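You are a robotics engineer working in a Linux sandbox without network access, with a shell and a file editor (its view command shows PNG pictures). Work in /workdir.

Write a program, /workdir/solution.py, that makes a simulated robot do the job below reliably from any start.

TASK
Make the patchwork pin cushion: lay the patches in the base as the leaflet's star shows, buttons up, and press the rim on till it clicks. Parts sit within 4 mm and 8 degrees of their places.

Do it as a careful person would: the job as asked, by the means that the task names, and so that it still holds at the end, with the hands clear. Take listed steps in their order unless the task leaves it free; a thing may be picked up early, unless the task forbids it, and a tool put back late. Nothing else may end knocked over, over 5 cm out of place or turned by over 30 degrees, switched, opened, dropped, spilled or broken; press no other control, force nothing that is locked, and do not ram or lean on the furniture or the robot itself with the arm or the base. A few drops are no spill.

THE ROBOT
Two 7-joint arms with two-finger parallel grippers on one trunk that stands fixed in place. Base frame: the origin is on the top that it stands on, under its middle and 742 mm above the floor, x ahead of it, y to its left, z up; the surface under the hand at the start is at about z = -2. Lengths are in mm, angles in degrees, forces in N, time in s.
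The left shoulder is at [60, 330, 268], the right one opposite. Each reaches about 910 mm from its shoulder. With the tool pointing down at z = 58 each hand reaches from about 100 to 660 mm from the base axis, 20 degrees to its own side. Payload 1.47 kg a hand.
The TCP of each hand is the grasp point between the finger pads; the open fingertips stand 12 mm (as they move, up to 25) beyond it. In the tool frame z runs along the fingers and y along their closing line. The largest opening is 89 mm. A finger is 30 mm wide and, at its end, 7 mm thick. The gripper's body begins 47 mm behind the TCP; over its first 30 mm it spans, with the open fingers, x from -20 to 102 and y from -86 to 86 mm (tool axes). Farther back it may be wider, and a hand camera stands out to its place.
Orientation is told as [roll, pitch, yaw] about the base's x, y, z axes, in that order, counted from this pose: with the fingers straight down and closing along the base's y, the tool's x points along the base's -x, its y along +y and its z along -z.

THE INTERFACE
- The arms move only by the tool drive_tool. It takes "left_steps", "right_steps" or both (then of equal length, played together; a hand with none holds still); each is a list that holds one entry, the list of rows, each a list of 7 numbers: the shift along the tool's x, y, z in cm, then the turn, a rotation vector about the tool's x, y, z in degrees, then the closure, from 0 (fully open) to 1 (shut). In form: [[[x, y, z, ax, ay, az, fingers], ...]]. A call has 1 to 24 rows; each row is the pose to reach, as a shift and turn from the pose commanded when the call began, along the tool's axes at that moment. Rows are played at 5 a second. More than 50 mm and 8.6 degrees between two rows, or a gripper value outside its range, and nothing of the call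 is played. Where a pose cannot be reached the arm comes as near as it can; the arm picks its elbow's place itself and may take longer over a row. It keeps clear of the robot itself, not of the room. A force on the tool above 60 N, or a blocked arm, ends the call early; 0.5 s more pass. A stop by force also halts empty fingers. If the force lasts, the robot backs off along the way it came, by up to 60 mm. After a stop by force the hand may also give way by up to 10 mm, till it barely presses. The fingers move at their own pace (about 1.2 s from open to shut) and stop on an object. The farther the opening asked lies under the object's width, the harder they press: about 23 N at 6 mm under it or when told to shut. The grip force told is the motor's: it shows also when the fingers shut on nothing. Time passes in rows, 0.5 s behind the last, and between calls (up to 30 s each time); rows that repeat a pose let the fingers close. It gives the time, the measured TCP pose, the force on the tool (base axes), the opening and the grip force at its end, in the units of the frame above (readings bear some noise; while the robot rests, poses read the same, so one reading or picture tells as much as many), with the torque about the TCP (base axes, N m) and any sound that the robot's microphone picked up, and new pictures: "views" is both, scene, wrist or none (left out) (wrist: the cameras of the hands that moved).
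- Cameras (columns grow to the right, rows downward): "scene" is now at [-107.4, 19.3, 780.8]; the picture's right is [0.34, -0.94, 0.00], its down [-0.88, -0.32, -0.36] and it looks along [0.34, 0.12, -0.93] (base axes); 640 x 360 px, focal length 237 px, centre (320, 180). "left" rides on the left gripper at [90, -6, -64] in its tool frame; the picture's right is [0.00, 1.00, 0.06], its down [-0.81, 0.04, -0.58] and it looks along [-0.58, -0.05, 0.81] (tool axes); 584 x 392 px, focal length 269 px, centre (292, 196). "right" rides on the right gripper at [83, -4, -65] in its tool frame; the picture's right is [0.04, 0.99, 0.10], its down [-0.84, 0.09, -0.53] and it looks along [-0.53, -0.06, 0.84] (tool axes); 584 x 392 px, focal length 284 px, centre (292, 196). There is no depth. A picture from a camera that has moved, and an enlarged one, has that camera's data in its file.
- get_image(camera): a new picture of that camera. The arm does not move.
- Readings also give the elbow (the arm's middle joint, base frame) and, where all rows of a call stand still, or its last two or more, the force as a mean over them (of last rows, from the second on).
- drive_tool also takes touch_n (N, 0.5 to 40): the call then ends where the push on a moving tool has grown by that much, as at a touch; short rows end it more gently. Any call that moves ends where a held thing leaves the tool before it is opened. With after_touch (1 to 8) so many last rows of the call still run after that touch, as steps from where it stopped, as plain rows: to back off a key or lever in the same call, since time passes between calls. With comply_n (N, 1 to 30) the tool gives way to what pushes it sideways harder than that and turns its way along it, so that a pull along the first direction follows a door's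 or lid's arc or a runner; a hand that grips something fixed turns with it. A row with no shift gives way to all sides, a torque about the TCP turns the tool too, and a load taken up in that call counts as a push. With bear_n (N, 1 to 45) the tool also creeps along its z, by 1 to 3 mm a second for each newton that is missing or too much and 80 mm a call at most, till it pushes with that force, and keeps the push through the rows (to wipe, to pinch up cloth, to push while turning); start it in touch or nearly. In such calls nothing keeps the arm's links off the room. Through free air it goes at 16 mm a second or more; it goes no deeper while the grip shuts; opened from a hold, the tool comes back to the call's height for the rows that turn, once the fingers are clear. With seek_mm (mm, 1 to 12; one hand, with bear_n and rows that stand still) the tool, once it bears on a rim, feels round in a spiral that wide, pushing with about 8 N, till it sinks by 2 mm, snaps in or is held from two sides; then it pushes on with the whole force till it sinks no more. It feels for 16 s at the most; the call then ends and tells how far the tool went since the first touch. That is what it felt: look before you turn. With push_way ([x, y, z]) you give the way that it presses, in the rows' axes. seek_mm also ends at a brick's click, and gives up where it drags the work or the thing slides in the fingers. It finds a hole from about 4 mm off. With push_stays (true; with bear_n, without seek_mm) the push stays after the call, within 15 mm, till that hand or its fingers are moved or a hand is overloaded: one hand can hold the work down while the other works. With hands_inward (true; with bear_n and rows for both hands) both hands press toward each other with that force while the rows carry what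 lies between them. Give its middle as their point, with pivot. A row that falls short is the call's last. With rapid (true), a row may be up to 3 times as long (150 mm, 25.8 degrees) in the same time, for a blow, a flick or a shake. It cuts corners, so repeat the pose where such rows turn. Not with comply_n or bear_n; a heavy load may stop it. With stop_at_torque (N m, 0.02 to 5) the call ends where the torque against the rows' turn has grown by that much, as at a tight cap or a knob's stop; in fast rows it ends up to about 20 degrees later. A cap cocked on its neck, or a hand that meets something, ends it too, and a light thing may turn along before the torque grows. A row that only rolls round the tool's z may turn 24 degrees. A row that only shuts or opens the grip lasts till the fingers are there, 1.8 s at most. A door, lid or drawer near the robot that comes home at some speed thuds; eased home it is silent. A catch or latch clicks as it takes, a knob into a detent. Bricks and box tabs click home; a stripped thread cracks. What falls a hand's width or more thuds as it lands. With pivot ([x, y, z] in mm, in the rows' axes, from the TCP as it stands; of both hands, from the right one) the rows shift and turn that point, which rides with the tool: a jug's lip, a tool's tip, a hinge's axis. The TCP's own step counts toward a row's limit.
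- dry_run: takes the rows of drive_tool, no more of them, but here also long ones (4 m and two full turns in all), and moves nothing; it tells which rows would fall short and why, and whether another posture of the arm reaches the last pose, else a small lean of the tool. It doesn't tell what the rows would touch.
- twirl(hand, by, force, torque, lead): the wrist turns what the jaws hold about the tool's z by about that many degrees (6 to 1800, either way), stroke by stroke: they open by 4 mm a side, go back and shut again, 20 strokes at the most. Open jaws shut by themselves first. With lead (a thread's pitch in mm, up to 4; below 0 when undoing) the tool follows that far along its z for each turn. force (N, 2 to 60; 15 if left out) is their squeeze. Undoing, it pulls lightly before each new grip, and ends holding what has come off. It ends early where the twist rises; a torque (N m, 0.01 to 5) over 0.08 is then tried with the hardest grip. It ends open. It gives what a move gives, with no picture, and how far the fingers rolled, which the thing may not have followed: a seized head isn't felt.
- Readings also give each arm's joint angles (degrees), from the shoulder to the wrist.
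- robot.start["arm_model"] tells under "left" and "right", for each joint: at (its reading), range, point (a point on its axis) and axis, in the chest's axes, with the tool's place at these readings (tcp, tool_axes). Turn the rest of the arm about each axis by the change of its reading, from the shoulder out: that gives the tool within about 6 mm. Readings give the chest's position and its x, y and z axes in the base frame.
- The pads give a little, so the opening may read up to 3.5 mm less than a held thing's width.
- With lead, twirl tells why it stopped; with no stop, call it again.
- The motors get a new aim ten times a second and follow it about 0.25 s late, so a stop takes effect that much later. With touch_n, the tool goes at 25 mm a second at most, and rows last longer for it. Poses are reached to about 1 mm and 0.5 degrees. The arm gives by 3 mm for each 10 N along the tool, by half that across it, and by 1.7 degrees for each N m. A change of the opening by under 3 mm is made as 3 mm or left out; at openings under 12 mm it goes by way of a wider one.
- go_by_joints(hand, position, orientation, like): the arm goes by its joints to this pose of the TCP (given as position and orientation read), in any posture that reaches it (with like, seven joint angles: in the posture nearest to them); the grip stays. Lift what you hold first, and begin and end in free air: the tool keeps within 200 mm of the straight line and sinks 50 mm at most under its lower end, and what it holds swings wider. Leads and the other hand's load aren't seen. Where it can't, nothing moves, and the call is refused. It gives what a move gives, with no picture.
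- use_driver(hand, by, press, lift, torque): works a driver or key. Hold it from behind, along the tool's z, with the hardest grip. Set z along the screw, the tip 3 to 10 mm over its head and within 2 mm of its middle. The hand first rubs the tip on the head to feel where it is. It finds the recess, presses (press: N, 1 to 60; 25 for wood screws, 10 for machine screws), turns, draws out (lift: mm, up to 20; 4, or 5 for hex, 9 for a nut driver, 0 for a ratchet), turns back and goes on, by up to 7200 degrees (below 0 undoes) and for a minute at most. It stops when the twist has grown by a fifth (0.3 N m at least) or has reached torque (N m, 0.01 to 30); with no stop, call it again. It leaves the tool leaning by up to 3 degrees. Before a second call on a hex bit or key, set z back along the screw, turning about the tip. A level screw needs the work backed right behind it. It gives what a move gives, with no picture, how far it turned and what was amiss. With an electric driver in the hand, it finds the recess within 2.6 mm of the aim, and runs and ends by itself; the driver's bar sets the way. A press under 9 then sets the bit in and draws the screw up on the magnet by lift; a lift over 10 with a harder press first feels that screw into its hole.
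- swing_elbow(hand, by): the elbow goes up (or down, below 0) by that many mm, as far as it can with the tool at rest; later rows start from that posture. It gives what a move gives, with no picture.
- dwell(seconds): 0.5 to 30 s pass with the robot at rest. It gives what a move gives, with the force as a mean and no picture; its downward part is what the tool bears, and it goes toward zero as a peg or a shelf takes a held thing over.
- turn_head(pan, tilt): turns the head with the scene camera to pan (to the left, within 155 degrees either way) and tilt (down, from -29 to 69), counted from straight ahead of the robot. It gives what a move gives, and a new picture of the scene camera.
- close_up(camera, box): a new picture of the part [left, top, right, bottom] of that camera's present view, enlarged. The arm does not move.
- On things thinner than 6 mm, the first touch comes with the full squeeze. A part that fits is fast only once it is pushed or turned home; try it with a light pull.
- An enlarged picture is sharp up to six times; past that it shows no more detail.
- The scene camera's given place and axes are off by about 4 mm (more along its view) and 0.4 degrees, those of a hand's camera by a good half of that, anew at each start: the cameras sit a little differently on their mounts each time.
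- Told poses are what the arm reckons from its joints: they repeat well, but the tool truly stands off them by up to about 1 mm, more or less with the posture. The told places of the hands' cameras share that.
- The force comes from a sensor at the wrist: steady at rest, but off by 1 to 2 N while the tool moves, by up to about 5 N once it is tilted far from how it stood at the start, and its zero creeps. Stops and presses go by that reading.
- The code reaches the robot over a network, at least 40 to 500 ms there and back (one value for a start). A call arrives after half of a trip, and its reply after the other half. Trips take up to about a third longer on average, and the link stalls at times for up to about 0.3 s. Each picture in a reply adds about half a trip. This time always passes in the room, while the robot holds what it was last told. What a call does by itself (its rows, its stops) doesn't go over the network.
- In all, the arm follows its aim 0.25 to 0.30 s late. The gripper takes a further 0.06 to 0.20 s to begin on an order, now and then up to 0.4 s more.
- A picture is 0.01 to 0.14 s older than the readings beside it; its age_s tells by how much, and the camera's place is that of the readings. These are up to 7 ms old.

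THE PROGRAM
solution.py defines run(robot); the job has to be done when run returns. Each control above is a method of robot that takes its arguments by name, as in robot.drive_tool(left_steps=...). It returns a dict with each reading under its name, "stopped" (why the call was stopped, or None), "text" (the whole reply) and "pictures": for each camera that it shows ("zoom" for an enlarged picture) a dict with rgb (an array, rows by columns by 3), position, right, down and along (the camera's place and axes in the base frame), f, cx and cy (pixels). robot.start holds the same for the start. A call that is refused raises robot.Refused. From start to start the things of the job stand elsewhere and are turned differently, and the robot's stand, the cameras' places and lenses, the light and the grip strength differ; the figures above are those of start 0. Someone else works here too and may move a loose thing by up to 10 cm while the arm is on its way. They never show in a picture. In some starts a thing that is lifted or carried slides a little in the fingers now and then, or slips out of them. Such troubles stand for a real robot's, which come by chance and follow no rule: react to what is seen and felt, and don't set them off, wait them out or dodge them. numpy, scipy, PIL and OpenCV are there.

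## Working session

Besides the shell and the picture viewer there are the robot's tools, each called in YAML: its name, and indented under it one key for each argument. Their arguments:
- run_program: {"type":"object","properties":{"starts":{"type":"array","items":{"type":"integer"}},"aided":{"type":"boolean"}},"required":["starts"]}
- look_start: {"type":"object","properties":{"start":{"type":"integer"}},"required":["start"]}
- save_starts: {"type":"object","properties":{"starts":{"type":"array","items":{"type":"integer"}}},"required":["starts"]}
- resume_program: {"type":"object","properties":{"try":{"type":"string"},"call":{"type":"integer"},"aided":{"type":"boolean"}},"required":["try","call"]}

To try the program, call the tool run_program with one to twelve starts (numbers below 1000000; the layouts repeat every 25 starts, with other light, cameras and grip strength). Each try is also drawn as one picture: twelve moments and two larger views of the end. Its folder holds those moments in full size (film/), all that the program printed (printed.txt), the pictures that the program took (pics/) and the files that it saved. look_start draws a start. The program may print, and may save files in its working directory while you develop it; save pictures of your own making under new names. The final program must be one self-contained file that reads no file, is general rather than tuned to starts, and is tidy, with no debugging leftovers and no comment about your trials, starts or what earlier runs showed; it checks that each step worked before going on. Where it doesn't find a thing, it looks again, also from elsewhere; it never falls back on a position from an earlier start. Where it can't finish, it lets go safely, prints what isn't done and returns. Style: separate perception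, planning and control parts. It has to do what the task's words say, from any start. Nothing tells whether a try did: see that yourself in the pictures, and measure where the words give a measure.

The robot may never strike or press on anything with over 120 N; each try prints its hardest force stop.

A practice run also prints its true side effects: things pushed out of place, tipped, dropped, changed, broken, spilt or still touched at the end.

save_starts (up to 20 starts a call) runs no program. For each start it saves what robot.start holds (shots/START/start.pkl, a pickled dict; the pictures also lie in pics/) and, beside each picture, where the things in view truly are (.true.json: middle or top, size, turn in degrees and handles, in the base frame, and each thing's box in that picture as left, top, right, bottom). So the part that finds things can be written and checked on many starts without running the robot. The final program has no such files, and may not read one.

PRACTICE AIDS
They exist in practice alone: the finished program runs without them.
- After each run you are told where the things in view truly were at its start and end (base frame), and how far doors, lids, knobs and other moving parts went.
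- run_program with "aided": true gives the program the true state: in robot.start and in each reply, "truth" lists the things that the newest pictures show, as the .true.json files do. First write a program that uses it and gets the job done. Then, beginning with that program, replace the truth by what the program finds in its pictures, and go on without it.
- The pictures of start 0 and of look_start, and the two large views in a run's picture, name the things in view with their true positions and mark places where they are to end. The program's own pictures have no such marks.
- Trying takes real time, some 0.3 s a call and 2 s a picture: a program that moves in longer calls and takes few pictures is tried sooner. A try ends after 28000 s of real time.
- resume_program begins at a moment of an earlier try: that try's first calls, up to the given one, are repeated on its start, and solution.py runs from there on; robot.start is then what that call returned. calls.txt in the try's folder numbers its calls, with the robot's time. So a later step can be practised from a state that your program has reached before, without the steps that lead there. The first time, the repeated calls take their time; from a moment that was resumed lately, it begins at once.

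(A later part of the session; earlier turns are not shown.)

```bash
cd /workdir && cat src/70_run* src/44_plan*
```

```text
class Job:
    """The leaflet's steps, each checked and tried again if need be."""

    def __init__(self, robot):
        self.worker = Worker(robot)
        self.scene, self.planner = self.worker.scene, self.worker.planner
        self.middle_is_open = self.finished = False
        self.star_is_checked = True
        self.nudged = []

    def fetch(self, part):
        """Brings a part over a free place; gives that place and how the part is turned there.

        A patch that cannot be taken in a way fit for that is first moved to a handier spot.
        """
        worker, base, free = self.worker, self.scene.base, self.scene.free_places(part.kind)
        homes = [base @ place.home for place in free]
        transfers = self.planner.transfers(worker.joints, part, homes, True)
        if not transfers and part.kind in STAR:
            spots = [pose for pose in self.scene.resting_poses(part) if self.planner.handy(pose.p)]
            transfers = self.planner.transfers(worker.joints, part, spots, False)
            if not transfers:
                self.scene.refute(part)
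            worker.put_aside(worker.pick(part, transfers))
            transfers = self.planner.transfers(worker.joints, part, homes, True)
        targets = worker.pick(part, transfers)
        index = worker.deliver(targets)
        return free[index * len(free) // len(targets)], base.inverse() @ targets[index]

    def insert_patch(self, place, home):
        """Lowers the hovering patch into its place; where it catches, it is tried a little aside."""
        worker, scene, load = self.worker, self.scene, self.worker.load
        worker.measure_load()
        worker.measure_base(load.arm, 6.0)
        for aside in at_height([(0.0, 0.0), *circle(1.5, 6)[[0, 3, 1, 4, 2, 5]]], 0.0):
            entry = home.moved(place.entry + aside)
            over = (scene.base @ entry @ load.hold).raised(PATCH_TOP + 6.0)
            load.arm.move(over.raised(max(load.arm.aim.p[2] - over.p[2], 0.0)), over)
            worker.measure_load()
            worker.measure_base(load.arm, 2.0)
            if worker.lower(scene.base @ entry, PATCH_TOP + 4.0) < 3.5:
                if place.snug.any():
                    worker.slide(scene.base @ home.moved(place.snug))
                return
            load.arm.move(load.arm.aim.raised(5.0))
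        self.middle_is_open = self.star_is_checked = False
        raise Setback(f"{load.part.name} does not go into its place")

    def insert_rim(self, home):
        """Lowers the hovering rim round the base's wall."""
        worker, scene, load = self.worker, self.scene, self.worker.load
        for _ in range(5):
            worker.measure_base(load.arm, 7.0)
            load.arm.move((scene.base @ home @ load.hold).raised(LIFT - 20.0))
            worker.square_rim(scene.base @ home)
            worker.measure_load()
            if worker.lower(worker.hook_rim(scene.base @ home), 7.0) < 5.0:
                return
            load.arm.move(load.arm.aim.raised(40.0), hover_pose(load.part.shape, scene.base @ home, load.hold))
        self.star_is_checked = False
        raise Setback("the rim does not go over the wall")

    def lay(self, kind):
        worker, scene = self.worker, self.scene
        worker.search([kind], 2 if scene.loose(kind) else 4)
        if not scene.loose(kind):
            raise Setback(f"{name(kind)} is nowhere to be seen")
        part = min(scene.loose(kind), key=lambda part: apart(part.pose.p, scene.base.p))
        place, home = self.fetch(part)
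        arm = worker.load.arm
        if kind in STAR:
            self.insert_patch(place, home)
        else:
            self.insert_rim(home)
        worker.release()
        part.place = place
        view = worker.measure_base(arm, 3.0)
        if kind in STAR:
            self.check([part], view)

    def lies_well(self, part, view):
        """Measures a laid patch; gives None if it is not seen."""
        fit = self.scene.measure_laid(view, part)
        if fit.score < 0.3:
            return None
        part.pose = fit.pose
        distance, angle = part.pose.gap(self.scene.due_pose(part))
        return distance < 5.0 and angle < 8.0

    def check(self, parts, view):
        """Sees that laid patches lie in their places; what does not is put right."""
        worker, scene = self.worker, self.scene
        doubted = [part for part in parts if not self.lies_well(part, view)]
        if doubted:
            view = worker.look_at_base()
        for part, verdict in [(part, self.lies_well(part, view)) for part in doubted]:
            if verdict is None:
                scene.lose(part)
                raise Setback(f"{part.name} is not seen in its place")
            if not verdict and part not in self.nudged:
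                self.nudged.append(part)
                worker.nudge(part, scene.due_pose(part))

    def press_rim(self):
        """Presses the rim down at opposite corners till it clicks."""
        worker = self.worker
        worker.link.clicked = False
        for force, rank in ((28.0, 0), (42.0, 1), (45.0, 0)):
            for corner in self.planner.corners()[rank]:
                worker.press(corner, force)
                if worker.link.clicked:
                    return
        raise Setback("the rim does not click")

    def step(self):
        """Does the next thing that is left to do."""
        worker, scene = self.worker, self.scene
        kind = next((kind for kind in PLACES if scene.free_places(kind)), None)
        if scene.base is None or scene.first("base") is None:
            worker.search(KIT, 4)
            worker.look_at_base()
        elif not self.star_is_checked:
            self.check([part for part in scene.laid() if part.kind in STAR], worker.look_at_base())
            self.star_is_checked = True
        elif kind == "yellow" and not self.middle_is_open:
            self.star_is_checked = False
            worker.spread()
            self.middle_is_open = self.star_is_checked = True
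        elif kind is not None:
            self.lay(kind)
            self.star_is_checked = kind == "rim" or any(map(scene.free_places, STAR))
        else:
            self.press_rim()
            self.finished = True

    def clear_hands(self):
        """Lifts the hands clear and puts down what they hold."""
        worker = self.worker
        worker.check_load()
        for arm in worker.arms.values():
            lacking = self.scene.table + 115.0 - arm.aim.p[2]
            if lacking > 5.0:
                arm.move(arm.aim.raised(lacking))
        if worker.load:
            worker.put_aside(self.scene.resting_poses(worker.load.part))

    def work(self):
        """Goes on till the job is done or too much has gone wrong."""
        self.worker.get_ready()
        in_a_row = in_all = 0
        while not self.finished and in_a_row < 10 and in_all < 45:
            try:
                if in_a_row:
                    self.clear_hands()
                self.step()
                in_a_row = 0
                self.planner.shunned.clear()
            except Setback as setback:
                print(f"Setback: {setback}")
                in_a_row, in_all = in_a_row + 1, in_all + 1
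                if isinstance(setback, Shortfall):
                    self.planner.shunned.append((setback.hand, setback.posture))

    def withdraw(self):
        for _ in range(3):
            try:
                self.clear_hands()
                TRACE('final', self.finished and [self.lies_well(part, view) for view in [self.worker.look_at_base()] for part in self.scene.laid() if part.kind in STAR])
                return self.worker.park()
            except Setback as setback:
                print(f"Setback: {setback}")

    def report(self):
        if self.finished:
            return "The pin cushion is made."
        left = [f"{len(self.scene.free_places(kind))} x {kind}" for kind in PLACES if self.scene.free_places(kind)]
        return f"Not done: the rim has not clicked; parts not laid: {', '.join(left) or 'none'}."


def run(robot):
    job = Job(robot)
    job.work()
    job.withdraw()
    print(job.report())


LIFT = 68.0    # how far over its resting place a part is looked at and carried
TIP_GAP = 1.2  # between gripping fingers and the top of the patch


def parked(joints, shoulder=25.0):
    """The posture in which an arm waits, upright and turned outwards."""
    return np.array([shoulder, -18.0, max(-90.0 - shoulder, -165.0), 92.0, 0.0, 80.0,
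                     np.clip(joints[6], -90.0, 90.0)])


@dataclass(frozen=True, eq=False)
class Grip:
    """A way to hold a part: the tool's pose in the part's frame."""
    tool: Pose
    cost: float
    exact: bool  # whether the part can go straight into the cushion when it is held like this

    def approach(self, pose):
        """The tool's pose before it moves in on a part that lies at this pose."""
        return (pose @ self.tool).backed(LIFT / max(-self.tool.R[2, 2], 0.55))


def button_grips(shape):
    """Grips on the button; when the tool leans, the fingers' lower corners take it."""
    grips = []
    for pitch, yaw in itertools.product((0, -12, 15, 30, 42, 52, 62), range(-180, 180, 15)):
        corner = [-FINGER_HALF * np.clip(pitch / 42.0, -1.0, 1.0), 0.0, FINGER_TIP]
        tool = Pose.tool(np.zeros(3), yaw + 180.0, pitch)
        lowest = tool.out([[x, 0.0, FINGER_TIP] for x in (-FINGER_HALF, FINGER_HALF)])[:, 2].min()
        tool = tool.moved(at_height(-tool.out(corner), PATCH_TOP + TIP_GAP - lowest))
        # Beside a triangle the fingers have room only when they close along its long side.
        fits = shape is SQUARE or abs(wrap(yaw, 180.0)) <= 15
        awry = 0.0 if shape is SQUARE else 1.0 * min(abs(wrap(yaw, 180.0)), 15) + 50.0 * (abs(yaw) > 90)
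        grips.append(Grip(tool, 2.5 * abs(pitch) + 30.0 * (pitch < 0) + awry, fits and pitch <= 30))
    return grips


def rim_grips():
    """Grips across a bar, at the stretch where no button will stand near it."""
    return [Grip(Pose.flat(np.zeros(3), side) @ Pose.tool((-21.0, BAR_MIDDLE, RIM_TOP + FINGER_TIP - 8.0), yaw),
                 0.0 if yaw else 40.0, True)
            for side in (0, 90, 180, 270) for yaw in (0, 180)]


@dataclass(frozen=True, eq=False)
class Visit:
    """A hand, pose and posture for the station of this index."""
    hand: str
    pose: Pose
    posture: np.ndarray
    index: int
    cost: float


@dataclass(frozen=True, eq=False)
class Transfer:
    """How a part is to be moved: picked from where, held how, and to which poses."""
    pick: Visit
    grip: Grip
    targets: list
    cost: float


class Planner:
    """Chooses hands, grips, postures and ways for the scene as it is known."""

    def __init__(self, kinematics, scene):
        self.kinematics, self.scene = kinematics, scene
        self.shunned = []  # hands and postures in which the work could not go on

    def room(self, hand, joints, load=np.zeros((0, 3)), alone=False):
        """The room of one arm; `alone` reckons with the other arm parked."""
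        other = HANDS[1 - HANDS.index(hand)]
        arm = self.kinematics[other]
        posture = parked(joints[other]) if alone else joints[other]
        bulk = Balls(arm.spheres(posture)[0], arm.radii + 20.0 * (arm.links == 0))
        return Room(self.kinematics[hand], self.scene, bulk, load)

    def handy(self, place):
        """Whether a hand can come straight down on a place, turned any way."""
        reaches = [apart(place, arm.shoulder) for arm in self.kinematics.values()]
        return place[0] > 170.0 and 225.0 < min(reaches) < 560.0

    def visits(self, joints, stations, hands=HANDS, load=np.zeros((0, 3))):
        """The visits to those stations (high pose, low pose, cost) that are in reach, best first."""
        found = []
        for hand in hands:
            room = self.room(hand, joints, load, alone=True)
            for index, (high, low, extra) in enumerate(stations):
                postures, costs = room.ways_in(high, low)
                if len(load):  # the wrist must not turn over with something in the fingers
                    steady = np.abs(postures[:, 4] - joints[hand][4]) < 100.0
                    postures, costs = postures[steady], costs[steady]
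                if len(postures):
                    costs = costs + extra + 0.3 * travel(joints[hand], postures)[0]
                    costs += sum(300.0 * (travel(posture, postures)[0] < 25.0)
                                 for its_hand, posture in self.shunned if its_hand == hand)
                    found.append(Visit(hand, high, postures[costs.argmin()], index, costs.min()))
        return sorted(found, key=lambda visit: visit.cost)

    def deliveries(self, hand, joints, shape, hold, targets):
        """Visits that bring a held part to any of the targets; hold is the tool in its frame."""
        stations = [(hover_pose(shape, target, hold), target @ hold, 0.0) for target in targets]
        return self.visits(joints, stations, [hand], load_points(shape, hold))

    def transfers(self, joints, part, targets, exact):
        """The best ways to move a part to one of the targets, or to its like by a turn."""
        grips = rim_grips() if part.kind == "rim" else button_grips(part.shape)
        grips = [grip for grip in grips if grip.exact or not exact]
        targets = [target.spun(yaw) for target in targets for yaw in np.arange(0, 360, part.shape.period)]
        stations = [(grip.approach(part.pose), part.pose @ grip.tool, grip.cost) for grip in grips]
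        found = []
        for pick in self.visits(joints, stations):
            if len(found) >= 4 and pick.cost + 30.0 > min(transfer.cost for transfer in found):
                break
            grip, then = grips[pick.index], {**joints, pick.hand: pick.posture}
            for end in self.deliveries(pick.hand, then, part.shape, grip.tool, targets)[:1]:
                swing = max(0.0, travel(pick.posture, end.posture)[0, 0] - 110.0)
                found.append(Transfer(pick, grip, targets, pick.cost + end.cost + 2.0 * swing))
        return sorted(found, key=lambda transfer: transfer.cost)

    def looks(self, joints, point, distance, first_yaw=0.0):
        """Visits from which a hand's camera has a clear view of a point."""
        bodies = self.scene.fixtures() + [Balls(arm.spheres(joints[hand])[0, :5], arm.radii[:5])
                                          for hand, arm in self.kinematics.items()]
        around = point + at_height(circle(40.0, 6), 0.0)
        stations = []
        for pitch, yaw in itertools.product((20.0, 45.0), np.arange(0.0, 360.0, 30.0) + first_yaw):
            tool = Pose.tool(point, yaw, pitch)
            tool = tool.moved(-tool.R @ (HAND_CAMERA + distance * CLEAR_SIGHT))
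            covered = hidden(around, tool.out(HAND_CAMERA), bodies).sum()
            stations.append((tool, tool, pitch + 60.0 * covered))
        return self.visits(joints, stations)

    def descents(self, joints, tools, height):
        """Visits from which a hand can come straight down to one of some poses."""
        return self.visits(joints, [(tool.raised(height), tool, 0.0) for tool in tools])

    def corners(self):
        """The base's two pairs of opposite corners, as turns from its x.

        First comes the pair in line with the nearer arm: that arm's give leaves both fingers bearing.
        """
        base = self.scene.base
        shoulder = min((arm.shoulder for arm in self.kinematics.values()),
                       key=lambda shoulder: abs(apart(shoulder, base.p) - 480.0))
        bearing = heading(base.p - shoulder) - base.yaw
        return sorted([(45.0, 225.0), (135.0, 315.0)], key=lambda pair: abs(wrap(pair[0] - bearing, 180.0)))

    def route(self, hand, joints, goal, load=np.zeros((0, 3))):
        return Router(self.room(hand, joints, load), joints[hand], goal).route()


def load_points(shape, hold):
    """A held part's lower outline in the tool's frame."""
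    return hold.into(at_height(shape.plan[:24, 0], 0.0))


def hover_pose(shape, target, hold):
    """The tool's pose over a target; the rim is held aside, or it would hide the base's walls."""
    aside = 34.0 * np.sign(hold.out(HAND_CAMERA)) if shape is SHAPES["rim"] else np.zeros(3)
    return target @ hold.moved(at_height(aside, LIFT - 10.0))
```

```bash
cd /workdir && cat src/20_view* src/22_fit* src/24_find* src/30_scene*
```

```text
# ---------------------------------------------------------------------------------------------
# Perception
# ---------------------------------------------------------------------------------------------

@dataclass(frozen=True, eq=False)
class View:
    """A picture, its camera, and the bodies known to stand in its way."""
    rgb: np.ndarray
    camera: Pose
    f: float
    centre: np.ndarray
    blockers: tuple = ()

    @staticmethod
    def of(picture):
        axes = np.column_stack([picture[name] for name in ("right", "down", "along")])
        return View(np.asarray(picture["rgb"], np.float32),
                    Pose(np.asarray(picture["position"], float), axes),
                    float(picture["f"]), np.array([picture["cx"], picture["cy"]], float))

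    @property
    def size(self):
        return np.array(self.rgb.shape[1::-1], float)

    def behind(self, bodies):
        return replace(self, blockers=self.blockers + tuple(bodies))

    def project(self, points):
        local = self.camera.into(points)
        return self.centre + self.f * local[..., :2] / np.maximum(local[..., 2:], 1.0)

    def shows(self, points):
        pixels = self.project(points)
        inside = ((pixels > 2.0) & (pixels < self.size - 2.0)).all(axis=-1)
        return inside & ~hidden(points, self.camera.p, self.blockers)

    def pixel_size(self, points):
        return np.maximum(self.camera.into(points)[..., 2], 1.0) / self.f

    def cells(self, pixels):
        """The rows and columns in which pixel positions lie."""
        columns, rows = np.moveaxis(np.clip(pixels, 0, self.size - 1).astype(int), -1, 0)
        return rows, columns

    def sample(self, pixels):
        grid = np.clip(pixels - 0.5, -1e4, 1e4).astype(np.float32).reshape(len(pixels), -1, 2)
        colours = cv2.remap(self.rgb, grid, None, cv2.INTER_LINEAR, borderMode=cv2.BORDER_REPLICATE)
        return colours.reshape(pixels.shape[:-1] + (3,))

    def colour(self, points):
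        """The usual colour at those of the points that are in sight."""
        shown = points[self.shows(points)]
        return np.median(self.sample(self.project(shown)), axis=0) if len(shown) else np.zeros(3)

    def box(self, points):
        """The part of the picture that holds these points."""
        pixels = self.project(points).reshape(-1, 2)
        low = np.clip(np.floor(pixels.min(axis=0)), 0, self.size - 40)
        high = np.clip(np.ceil(pixels.max(axis=0)), low + 40, self.size)
        return [int(v) for v in (*low, *high)]


class EdgeScan:
    """How strong an edge the picture has at each distance beside some pieces of line."""

    def __init__(self, view, pieces, reach):
        self.view, self.middles = view, pieces.mean(axis=1)
        self.scale = view.pixel_size(self.middles)
        ends = view.project(pieces)
        along = unit(ends[:, 1] - ends[:, 0])
        self.across = np.stack([along[:, 1], -along[:, 0]], axis=1)
        self.step = float(np.median(self.scale)) / 2
        self.half = int(reach / self.step) + 8
        offsets = np.arange(-self.half, self.half + 1) * self.step / self.scale[:, None]
        spots = np.linspace(ends[:, 0], ends[:, 1], 9, axis=1)
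        pixels = spots[:, None] + offsets[:, :, None, None] * self.across[:, None, None]
        ranked = np.sort(view.sample(pixels), axis=2)  # the middle values pass over printed dots
        profile = ranked[:, :, 2:6].mean(axis=2)
        slope = length(ndimage.gaussian_filter1d(profile, 1.8, axis=1, order=1))
        level = ndimage.uniform_filter1d(length(profile), 25, axis=1) + 60.0
        self.slope = slope
        self.strength = slope / (slope + 0.014 * level)

    def shifts(self, motions):
        """How far each piece moves across itself for motions (pieces, k, 3) of its middle."""
        moved = self.view.project(self.middles[:, None] + 0.01 * motions)
        pixels = (moved - self.view.project(self.middles)[:, None]) / 0.01
        return np.einsum("nki,ni->nk", pixels, self.across) * self.scale[:, None]

    def support(self, offsets, slack):
        """Edge strength within `slack` of the offsets (..., pieces)."""
        size = 2 * int(slack / self.step) + 1
        spread = ndimage.maximum_filter1d(self.strength, size, axis=1)
        spread = ndimage.uniform_filter1d(spread, size, axis=1)
        index = np.clip(np.rint(offsets / self.step).astype(int) + self.half, 0, 2 * self.half)
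        return spread[np.arange(len(spread)), index]

    def peaks(self, offsets, slack):
        """Place and strength of the best edge near each offset."""
        s, rows = self.slope, np.arange(len(self.slope))
        places = (np.arange(1, 2 * self.half) - self.half) * self.step
        summit = (s[:, 1:-1] >= s[:, :-2]) & (s[:, 1:-1] > s[:, 2:])
        nearness = np.exp(-0.5 * ((places - offsets[:, None]) / slack) ** 2)
        k = np.argmax(summit * nearness * s[:, 1:-1], axis=1)
        before, top, after = s[rows, k], s[rows, k + 1], s[rows, k + 2]
        fine = np.clip(0.5 * (after - before) / np.maximum(2 * top - before - after, 1e-6), -1, 1)
        return places[k] + fine * self.step, self.strength[rows, k + 1] * summit[rows, k]


@dataclass(frozen=True, eq=False)
class Fit:
    pose: Pose
    score: float  # mean edge strength along the visible outline, 0 to 1
    seen: float   # the share of the outline that was in sight


def best_motion(scan, shifts, ranges, finest):
    """Coarse-to-fine search for the small motion that puts the most pieces on edges."""
    lever = np.maximum(np.abs(shifts).max(axis=0), 1e-3)
    spans = ranges * lever
    step = max(finest, spans.max() / 6)
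    while np.prod(2 * np.floor(spans / step + 0.4) + 1) > 6000:
        step *= 1.2
    counts = np.floor(spans / step + 0.4).astype(int)
    tries = np.array(list(itertools.product(*(range(-n, n + 1) for n in counts)))) * step / lever
    while True:
        merit = scan.support(tries @ shifts.T, 0.6 * step).mean(axis=1)
        merit -= 0.01 * ((tries / np.maximum(ranges, 1e-6)) ** 2).sum(axis=1)
        tries = tries[np.argsort(-merit)[:12]]
        if step <= finest:
            return tries[0]
        step /= 2
        around = itertools.product(*((-1, 0, 1) if span > 0.6 * step else (0,) for span in spans))
        tries = (tries[:, None] + np.array(list(around)) * step / lever).reshape(-1, 6)
        tries = np.unique(np.clip(tries, -ranges, ranges).round(4), axis=0)


def fit_edges(view, shape, pose, ranges, axes=np.eye(3), pivot=np.zeros(3)):
    """Moves a shape from a pose till its edges lie on the picture's.

    The six ranges bound the shifts along `axes` and the turns about them,
    which go round the shape's point `pivot`.
    """
    ranges = np.array(ranges, float)
    firmness = np.diag(1 / np.maximum(ranges / 2, 1e-3) ** 2)
    total, fit = np.zeros(6), Fit(pose, 0.0, 0.0)
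    for share in (1.0, 0.25, 0.0):
        pieces = fit.pose.out(shape.outline(fit.pose.into(view.camera.p)))
        clear = view.shows(pieces).all(axis=1)
        pieces = pieces[clear]
        if len(pieces) < 5:
            return Fit(fit.pose, 0.0, 0.0)
        arms = pieces.mean(axis=1) - fit.pose.out(pivot)
        motions = np.concatenate([np.broadcast_to(axes.T, (len(arms), 3, 3)),
                                  np.radians(np.cross(axes.T, arms[:, None]))], axis=1)
        scan = EdgeScan(view, pieces, 2.0 + share * length(length(motions).max(axis=0) * ranges))
        shifts = scan.shifts(motions)
        noise = max(0.2, scan.step)
        motion = best_motion(scan, shifts, share * ranges, 2 * noise)
        for slack in (3 * noise, 2 * noise, 2 * noise, 1.5 * noise):
            places, strength = scan.peaks(shifts @ motion, 3 * noise)
            weight = strength / (1 + ((places - shifts @ motion) / slack) ** 2) ** 2 / noise ** 2
            motion = np.linalg.solve(shifts.T @ (weight[:, None] * shifts) + firmness,
                                     shifts.T @ (weight * places) - firmness @ total)
        total += motion
        agreement = np.exp(-0.5 * ((places - shifts @ motion) / (2.5 * noise)) ** 2)
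        turned = from_rotvec(axes @ motion[3:]) @ fit.pose.R
        moved = Pose(fit.pose.out(pivot) + axes @ motion[:3] - turned @ pivot, turned)
        fit = Fit(moved, float(np.mean(strength * agreement)), float(clear.mean()))
    return fit


def fit_tilt(view, shape, plain, ranges, axes=np.eye(3)):
    """A freer fit in place of a plain one, where it is clearly better and clearly tilted."""
    free = fit_edges(view, shape, plain.pose, ranges, axes)
    TRACE('plainly', plain, free)
    return free if free.score > plain.score + 0.06 and free.pose.gap(plain.pose)[1] > 6.0 else plain


def fit_on_level(view, shape, pose, z):
    """The fit of a patch that was seen at a pose, given that it truly lies at the height z."""
    ray = pose.raised(PATCH_TOP).p - view.camera.p
    return fit_edges(view, shape, pose.moved(ray * (z - pose.p[2]) / ray[2]), (3, 3, 0, 0, 0, 4))


EDGE_BINS = 24
LIKELY = 0.66  # the score from which a sighting counts
CERTAIN = 2.0  # the score of a part that a hand has measured
TABLE = ((-160.0, 1040.0), (-720.0, 720.0))  # where on the top parts are looked for


def level_grid(xs, ys, step, z):
    rows, columns = np.meshgrid(np.arange(*xs, step), np.arange(*ys, step), indexing="ij")
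    return np.stack([rows, columns, np.full_like(rows, z)], axis=-1)


def edge_maps(image, run):
    """For each of EDGE_BINS directions, how well a straight edge `run` pixels long shows (0 to 1).

    Directions count from the array's first axis towards its second.
    """
    half = int(run / 2) + 3
    rows, columns = np.mgrid[-half:half + 1, -half:half + 1]
    level = cv2.blur(length(image), (2 * half + 1,) * 2) + 60.0
    maps = []
    for c, s, _ in direction(np.arange(EDGE_BINS) * 180.0 / EDGE_BINS):
        along, across = rows * c + columns * s, columns * c - rows * s
        kernel = across * np.exp(-0.6 * across ** 2) * np.clip(run / 2 + 0.5 - np.abs(along), 0, 1)
        maps.append(length(cv2.filter2D(image, -1, kernel / np.abs(kernel).sum())))
    maps = np.array(maps)
    return maps / (maps + 0.015 * level + np.roll(maps, EDGE_BINS // 2, axis=0))


def widened(edges):
    return cv2.blur(cv2.dilate(edges, np.ones((3, 3))), (3, 3))


def edge_bin(vectors):
    angles = np.arctan2(vectors[..., 1], vectors[..., 0])
    return np.rint(angles / np.pi * EDGE_BINS).astype(int) % EDGE_BINS


class PlanView:
    """A view redrawn from above on the level z, with its straight edges."""

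    STEP = 1.5

    def __init__(self, view, z, xs, ys):
        self.points = level_grid(xs, ys, self.STEP, z)
        coarse = view.shows(self.points[::3, ::3]).astype(np.uint8)
        self.shown = cv2.resize(coarse, self.points.shape[1::-1]) > 0
        shrink = self.STEP / np.median(view.pixel_size(self.points))
        smooth = replace(view, rgb=cv2.GaussianBlur(view.rgb, (0, 0), np.clip(0.35 * shrink, 0.3, 3)))
        self.rgb = smooth.sample(view.project(self.points))
        maps = np.where(self.shown, edge_maps(self.rgb, 20.0 / self.STEP), np.float32(0.4))
        self.edges = [widened(m) for m in maps]

    def sightings(self, shape, least, most):
        """The poses at which a shape's top outline is best matched."""
        pad = int(shape.radius / self.STEP) + 2
        edges = [np.log(np.pad(m, pad, constant_values=0.4) + 0.01) for m in self.edges]
        rows, columns = self.shown.shape
        yaws = np.arange(0.0, shape.period, 7.5 if shape.radius < 50 else 2.5)
        merits = np.zeros((len(yaws), rows, columns), np.float32)
        for merit, yaw in zip(merits, yaws):
            pieces = shape.plan @ turn(2, yaw).T
            spots = np.rint(pieces.mean(axis=1) / self.STEP).astype(int) + pad
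            for (i, j, _), k in zip(spots, edge_bin(pieces[:, 1] - pieces[:, 0])):
                merit += edges[k][i:i + rows, j:j + columns]
        best = np.exp(merits.max(axis=0) / len(shape.plan)) * self.shown
        peaks = np.argwhere((best > least) & (best == ndimage.maximum_filter(best, 9)))
        peaks = sorted(map(tuple, peaks), key=lambda peak: -best[peak])[:most]
        return [Fit(Pose.flat(self.points[i, j], yaws[merits[:, i, j].argmax()])
                    .raised(-shape.plan[0, 0, 2]), float(best[i, j]), 1.0) for i, j in peaks]


def has_colour(kind, rgb):
    red, green, blue = np.moveaxis(rgb, -1, 0)
    if kind == "blue":
        return (blue > 1.15 * red) & (blue > 1.1 * green)
    if kind == "red":
        return (green < 0.52 * red) & (blue < 0.65 * red)
    if kind == "yellow":
        return (green > 0.58 * red) & (green < 1.05 * red) & (blue < 0.56 * green)
    if kind == "cream":
        return (green > 0.74 * red) & (green < 1.2 * red) & (blue > 0.62 * green) & (blue < 1.12 * red)
    return (green > 0.45 * red) & (green < 0.88 * red) & (blue < 0.68 * red) & (blue < green)


def colour_share(view, kind, pose):
    """The share of a part's visible face that has the colour of its kind."""
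    face = pose.out(SHAPES[kind].face)
    face = face[view.shows(face)]
    return float(has_colour(kind, view.sample(view.project(face))).mean()) if len(face) else 0.0


def rate_patch(view, kind, sighting):
    """A patch of this kind at a sighting, scored by its outline and colour."""
    fit = fit_edges(view, SHAPES[kind], sighting.pose, (4, 4, 0, 0, 0, 6))
    score = (0.55 * sighting.score + 0.65 * fit.score) * np.sqrt(fit.seen)
    score *= min(1.0, colour_share(view, kind, fit.pose) / 0.7)
    return Part(kind, fit.pose, float(score - (cream_doubt(view, fit.pose) if kind == "cream" else 0.0)))


def cream_doubt(view, pose):
    """Much has cream's hue; a patch is also paler than its ground, which is plain, and like its button."""
    face = view.colour(pose.out(TRIANGLE.face)) + 1.0
    button = view.sample(view.project(pose.out([BUTTON_TOP * UP])))[0]
    ground = view.sample(view.project(pose.out(at_height(circle(42.0, 48), 0.0)))) + 1.0
    roughness = np.median(length(ground - np.roll(ground, 3, axis=0)) / length(ground))
    doubts = (roughness - 0.04, length(button - face) / length(face) - 0.08,
              1.0 - face[2] / np.percentile(ground[:, 2], 60))
    return np.clip(doubts, 0.0, 0.12).sum()


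def rate_frame(view, kind, sighting):
    """The base or the rim at a sighting; in the rim's middle the greyer ground shows through."""
    shape = SHAPES[kind]
    fit = fit_edges(view, shape, sighting.pose, (6, 6, 10, 0, 0, 2))
    wood = view.colour(fit.pose.out(shape.face)) + 5.0
    middle = view.sample(view.project(fit.pose.out(0.5 * shape.face))) + 5.0
    greyer = middle[:, 2] / middle[:, 0] > 1.12 * wood[2] / wood[0]
    hollow = (greyer & ~has_colour("blue", middle)).mean()
    fitting = hollow if kind == "rim" else 1.0 - hollow
    return Part(kind, fit.pose, float(fit.score * np.sqrt(fit.seen) + 0.28 * fitting))


def find_parts(view, kinds, z, area, least=LIKELY):
    """All likely parts of these kinds that lie at about the height z among the points `area`."""
    spans = [(area[:, axis].min() - 30.0, area[:, axis].max() + 30.0) for axis in (0, 1)]
    plan = PlanView(view, z + PATCH_TOP, *spans)
    parts = []
    for kind in kinds:
        rate, most = (rate_patch, 25) if kind in STAR else (rate_frame, 3)
        parts += [rate(view, kind, sighting) for sighting in plan.sightings(SHAPES[kind], 0.55, most)
                  if colour_share(view, kind, sighting.pose) > 0.4]
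    return distinct([part for part in parts if part.score > least])


def overlap(a, b):
    """Whether two sightings can only be one and the same thing."""
    if (a.kind in STAR) != (b.kind in STAR):
        return False
    return apart(a.pose.p, b.pose.p) < a.shape.core + b.shape.core


def distinct(parts):
    kept = []
    for part in sorted(parts, key=lambda part: -part.score):
        if not any(overlap(part, other) for other in kept):
            kept.append(part)
    return kept


def leaflet_sightings(view, places):
    """The leaflet's likeliest poses, best first, by its edges and by its print where that shows."""
    shape, (points, ink) = SHAPES["leaflet"], leaflet_print()
    pieces, ink = shape.edges[::2], unit(ink - ink.mean())
    edges = np.array([widened(m) for m in edge_maps(view.rgb, 15)])
    shade = -cv2.GaussianBlur(view.rgb.min(axis=2), (0, 0), 1.5)
    sightings = []
    for axes in turn(2, np.arange(0.0, 360.0, 3.0)):
        ends = view.project(places[:, None, None] + pieces @ axes.T)
        runs, eyes = ends[:, :, 1] - ends[:, :, 0], (view.camera.p - places) @ axes
        found = edges[(edge_bin(runs[..., ::-1]), *view.cells(ends[:, :, 0] + runs / 2))]
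        weights = np.minimum(length(runs), 12.0)
        weights *= ~hidden(pieces.mean(axis=1), eyes[:, None], shape.bulk)
        merits = (weights * np.log(found + 0.05)).sum(axis=1) / weights.sum(axis=1)
        best = np.argsort(-merits)[:500]
        shades = shade[view.cells(view.project(places[best, None] + points @ axes.T))]
        likeness = unit(shades - shades.mean(axis=1, keepdims=True)) @ ink
        facing = np.clip(6.0 * unit(SHEET.into(eyes[best]))[:, 2] - 0.3, 0.0, 1.0)
        merits = merits[best] + 2.0 * facing * (likeness - 0.45)
        sightings += [Fit(Pose(places[best[i]], axes), merits[i], 1.0) for i in np.argsort(-merits)[:3]]
    return sorted(sightings, key=lambda sighting: -sighting.score)


def find_leaflet(view, z):
    """The leaflet's best fit in a view of the whole table."""
    places = level_grid((100.0, 900.0), (-500.0, 500.0), 10.0, z).reshape(-1, 3)
    sightings = leaflet_sightings(view, places)[:12]
    fits = [fit_edges(view, SHAPES["leaflet"], seen.pose, (8, 8, 6, 0, 0, 2)) for seen in sightings]
    return fits[np.argmax([seen.score + fit.score for seen, fit in zip(sightings, fits)])]


WORK_RADIUS = 640.0  # all work lies this near the base


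class Scene:
    """What is known of the table, and where parts that are not known are likeliest to be."""

    def __init__(self):
        self.table = -3.0  # the top's height, good to a centimetre till a hand has measured it
        self.leaflet = None
        self.base = None   # the base's pose as a hand last measured it
        self.refuted = []  # sightings that a close look did not bear out
        self.vacated = []  # the parts as they lay before they were taken
        self.parts = []
        self.spots = level_grid(*TABLE, 30.0, 15.0)
        self.chances = np.ones(self.spots.shape[:2])

    def all(self, kind):
        return [part for part in self.parts if part.kind == kind]

    def first(self, kind):
        return next(iter(self.all(kind)), None)

    def loose(self, kind):
        return [part for part in self.all(kind) if part.place is None]

    def laid(self):
        return [part for part in self.parts if part.place is not None]

    def missing(self):
        return [kind for kind, count in KIT.items() if len(self.all(kind)) < count]

    def free_places(self, kind):
        return [place for place in PLACES[kind] if all(part.place is not place for part in self.parts)]

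    def fixtures(self):
        leaflet = [] if self.leaflet is None else Part("leaflet", self.leaflet).bulk()
        return [*POST, *(solid.grown(6.0) for solid in leaflet)]

    def legible(self, view):
        """Which of the spots a view shows well enough to find a patch there."""
        steep = apart(self.spots, view.camera.p) < 1.8 * (view.camera.p[2] - self.table)
        return view.shows(self.spots) & steep

    def take_in(self, view):
        """Adds the missing parts that a view shows; the surest sightings of each kind are kept."""
        legible = self.legible(view)
        if not legible.any():
            return
        found = find_parts(view, KIT, self.table + BOARD / 2, self.spots[legible])
        for part in found:
            part.score -= 0.08 * sum(overlap(part, other) for other in self.refuted)
        found = [part for part in found if part.score > LIKELY]
        self.chances[ndimage.binary_erosion(legible, np.ones((3, 3)))] *= 0.03
        kept, base = [], self.first("base")
        for part in distinct(self.parts + found):
            near = base is None or apart(part.pose.p, base.pose.p) < WORK_RADIUS
            if near and sum(other.kind == part.kind for other in kept) < KIT[part.kind]:
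                kept.append(part)
        self.parts = kept

    def take(self, part):
        """Notes that the spot where a part lay flat on the board or the table is bare now."""
        if part.pose.tilt < 4.0 and part.pose.p[2] < self.base.p[2] + 4.0:
            self.vacated = [former for former in self.vacated if not overlap(former, part)]
            self.vacated.append(Part(part.kind, part.pose))

    def lose(self, part):
        """Forgets a part; it is likely near its last place."""
        self.parts.remove(part)
        self.chances += 3.0 * np.exp(-0.5 * (apart(self.spots, part.pose.p) / 90.0) ** 2)

    def refute(self, part):
        self.lose(part)
        self.refuted.append(part)

    def next_spot(self):
        """Where to look next for missing parts: the chances are best near the known ones."""
        nearest = np.min([apart(self.spots, part.pose.p) for part in self.parts], axis=0)
        bare = (np.abs(self.leaflet.into(self.spots)[..., :2]) > (210.0, 95.0)).any(axis=-1)
        bare &= (apart(self.spots, self.first("base").pose.p) < WORK_RADIUS) & (self.spots[..., 0] > -60.0)
        odds = ndimage.gaussian_filter(bare * self.chances * np.exp(-nearest / 120.0), 1.5) * bare
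        spot = self.spots[np.unravel_index(odds.argmax(), odds.shape)]
        self.chances[apart(self.spots, spot) < 70.0] *= 0.2
        return spot

    def move_base(self, pose):
        """Takes a new measure of the base, and with it of all that lies in it."""
        base = self.first("base")
        pose = base.shape.alike(pose, self.base or pose)
        for part in self.laid():
            part.pose = pose @ self.base.inverse() @ part.pose
        base.pose, base.score = pose, CERTAIN
        self.base, self.table = pose, pose.p[2] - BOARD

    def levels(self, place):
        """The heights at which a patch may lie flat near a place."""
        if np.abs(self.base.into(place)[:2]).max() < 75.0:
            return [self.base.p[2] + BASE_FLOOR]
        return [self.table, self.table + BOARD]

    def measure_loose(self, view, part, area):
        """The best fit of a loose part near the pose at which it is thought to be."""
        if part.kind not in STAR:
            plain = fit_edges(view, part.shape, part.pose, (14, 14, 9, 0, 0, 4))
            return fit_edges(view, part.shape, plain.pose, (2, 2, 4, 4, 4, 1))
        if part.place is not None:
            return self.measure_laid(view, part)
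        found = [seen for seen in find_parts(view, [part.kind], part.pose.p[2], area, 0.4)
                 if apart(seen.pose.p, part.pose.p) < 55.0
                 and not any(overlap(seen, other) for other in self.laid() if other.kind == part.kind)]
        fits = [fit_on_level(view, part.shape, seen.pose, z)
                for seen in found[:2] for z in self.levels(seen.pose.p)]
        plain = max(fits, key=lambda fit: fit.score, default=Fit(part.pose, 0.0, 0.0))
        TRACE('levels', *fits)
        return fit_tilt(view, part.shape, plain, (4, 4, 6, 14, 14, 3)) if fits else plain

    def measure_laid(self, view, part):
        """The fit of a patch that lies in the cushion."""
        view = view.behind(other.bulk()[1] for other in self.laid() if other is not part)
        level = Pose.flat(at_height(part.pose.p, self.base.p[2] + BASE_FLOOR), part.pose.yaw)
        fit = fit_edges(view, LAID[part.kind], level, (5, 5, 0, 0, 0, 8))
        TRACE('laid', part.kind, fit, (self.base @ part.place.home).inverse() @ part.shape.alike(fit.pose, self.base @ part.place.home), round(100 * colour_share(view, part.kind, fit.pose)))
        return fit if colour_share(view, part.kind, fit.pose) > 0.25 else replace(fit, score=0.0)

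    def due_pose(self, part):
        """Where a laid patch should lie: out of the way till the star is full, and then at home."""
        home, snug = (part.shape.alike(self.base @ part.place.home.moved(shift), part.pose)
                      for shift in (0.0, part.place.snug))
        nearer_snug = apart(part.pose.p, snug.p) < apart(part.pose.p, home.p)
        return snug if nearer_snug and self.free_places("yellow") else home

    def resting_poses(self, part):
        """Poses on bare spots, where a part can be put down for a new grip."""
        others = [other for other in self.parts if other.place is None and other is not part]
        if part.kind not in STAR:
            return [former.pose for former in self.vacated if former.kind == part.kind][-1:]
        spots = [former.pose.p for former in self.vacated if former.kind in STAR
                 and all(apart(former.pose.p, other.pose.p) > other.shape.radius + 38.0 for other in others)]
        return [Pose.flat(spot, yaw) for spot in spots for yaw in np.arange(0.0, 360.0, 45.0)]
```

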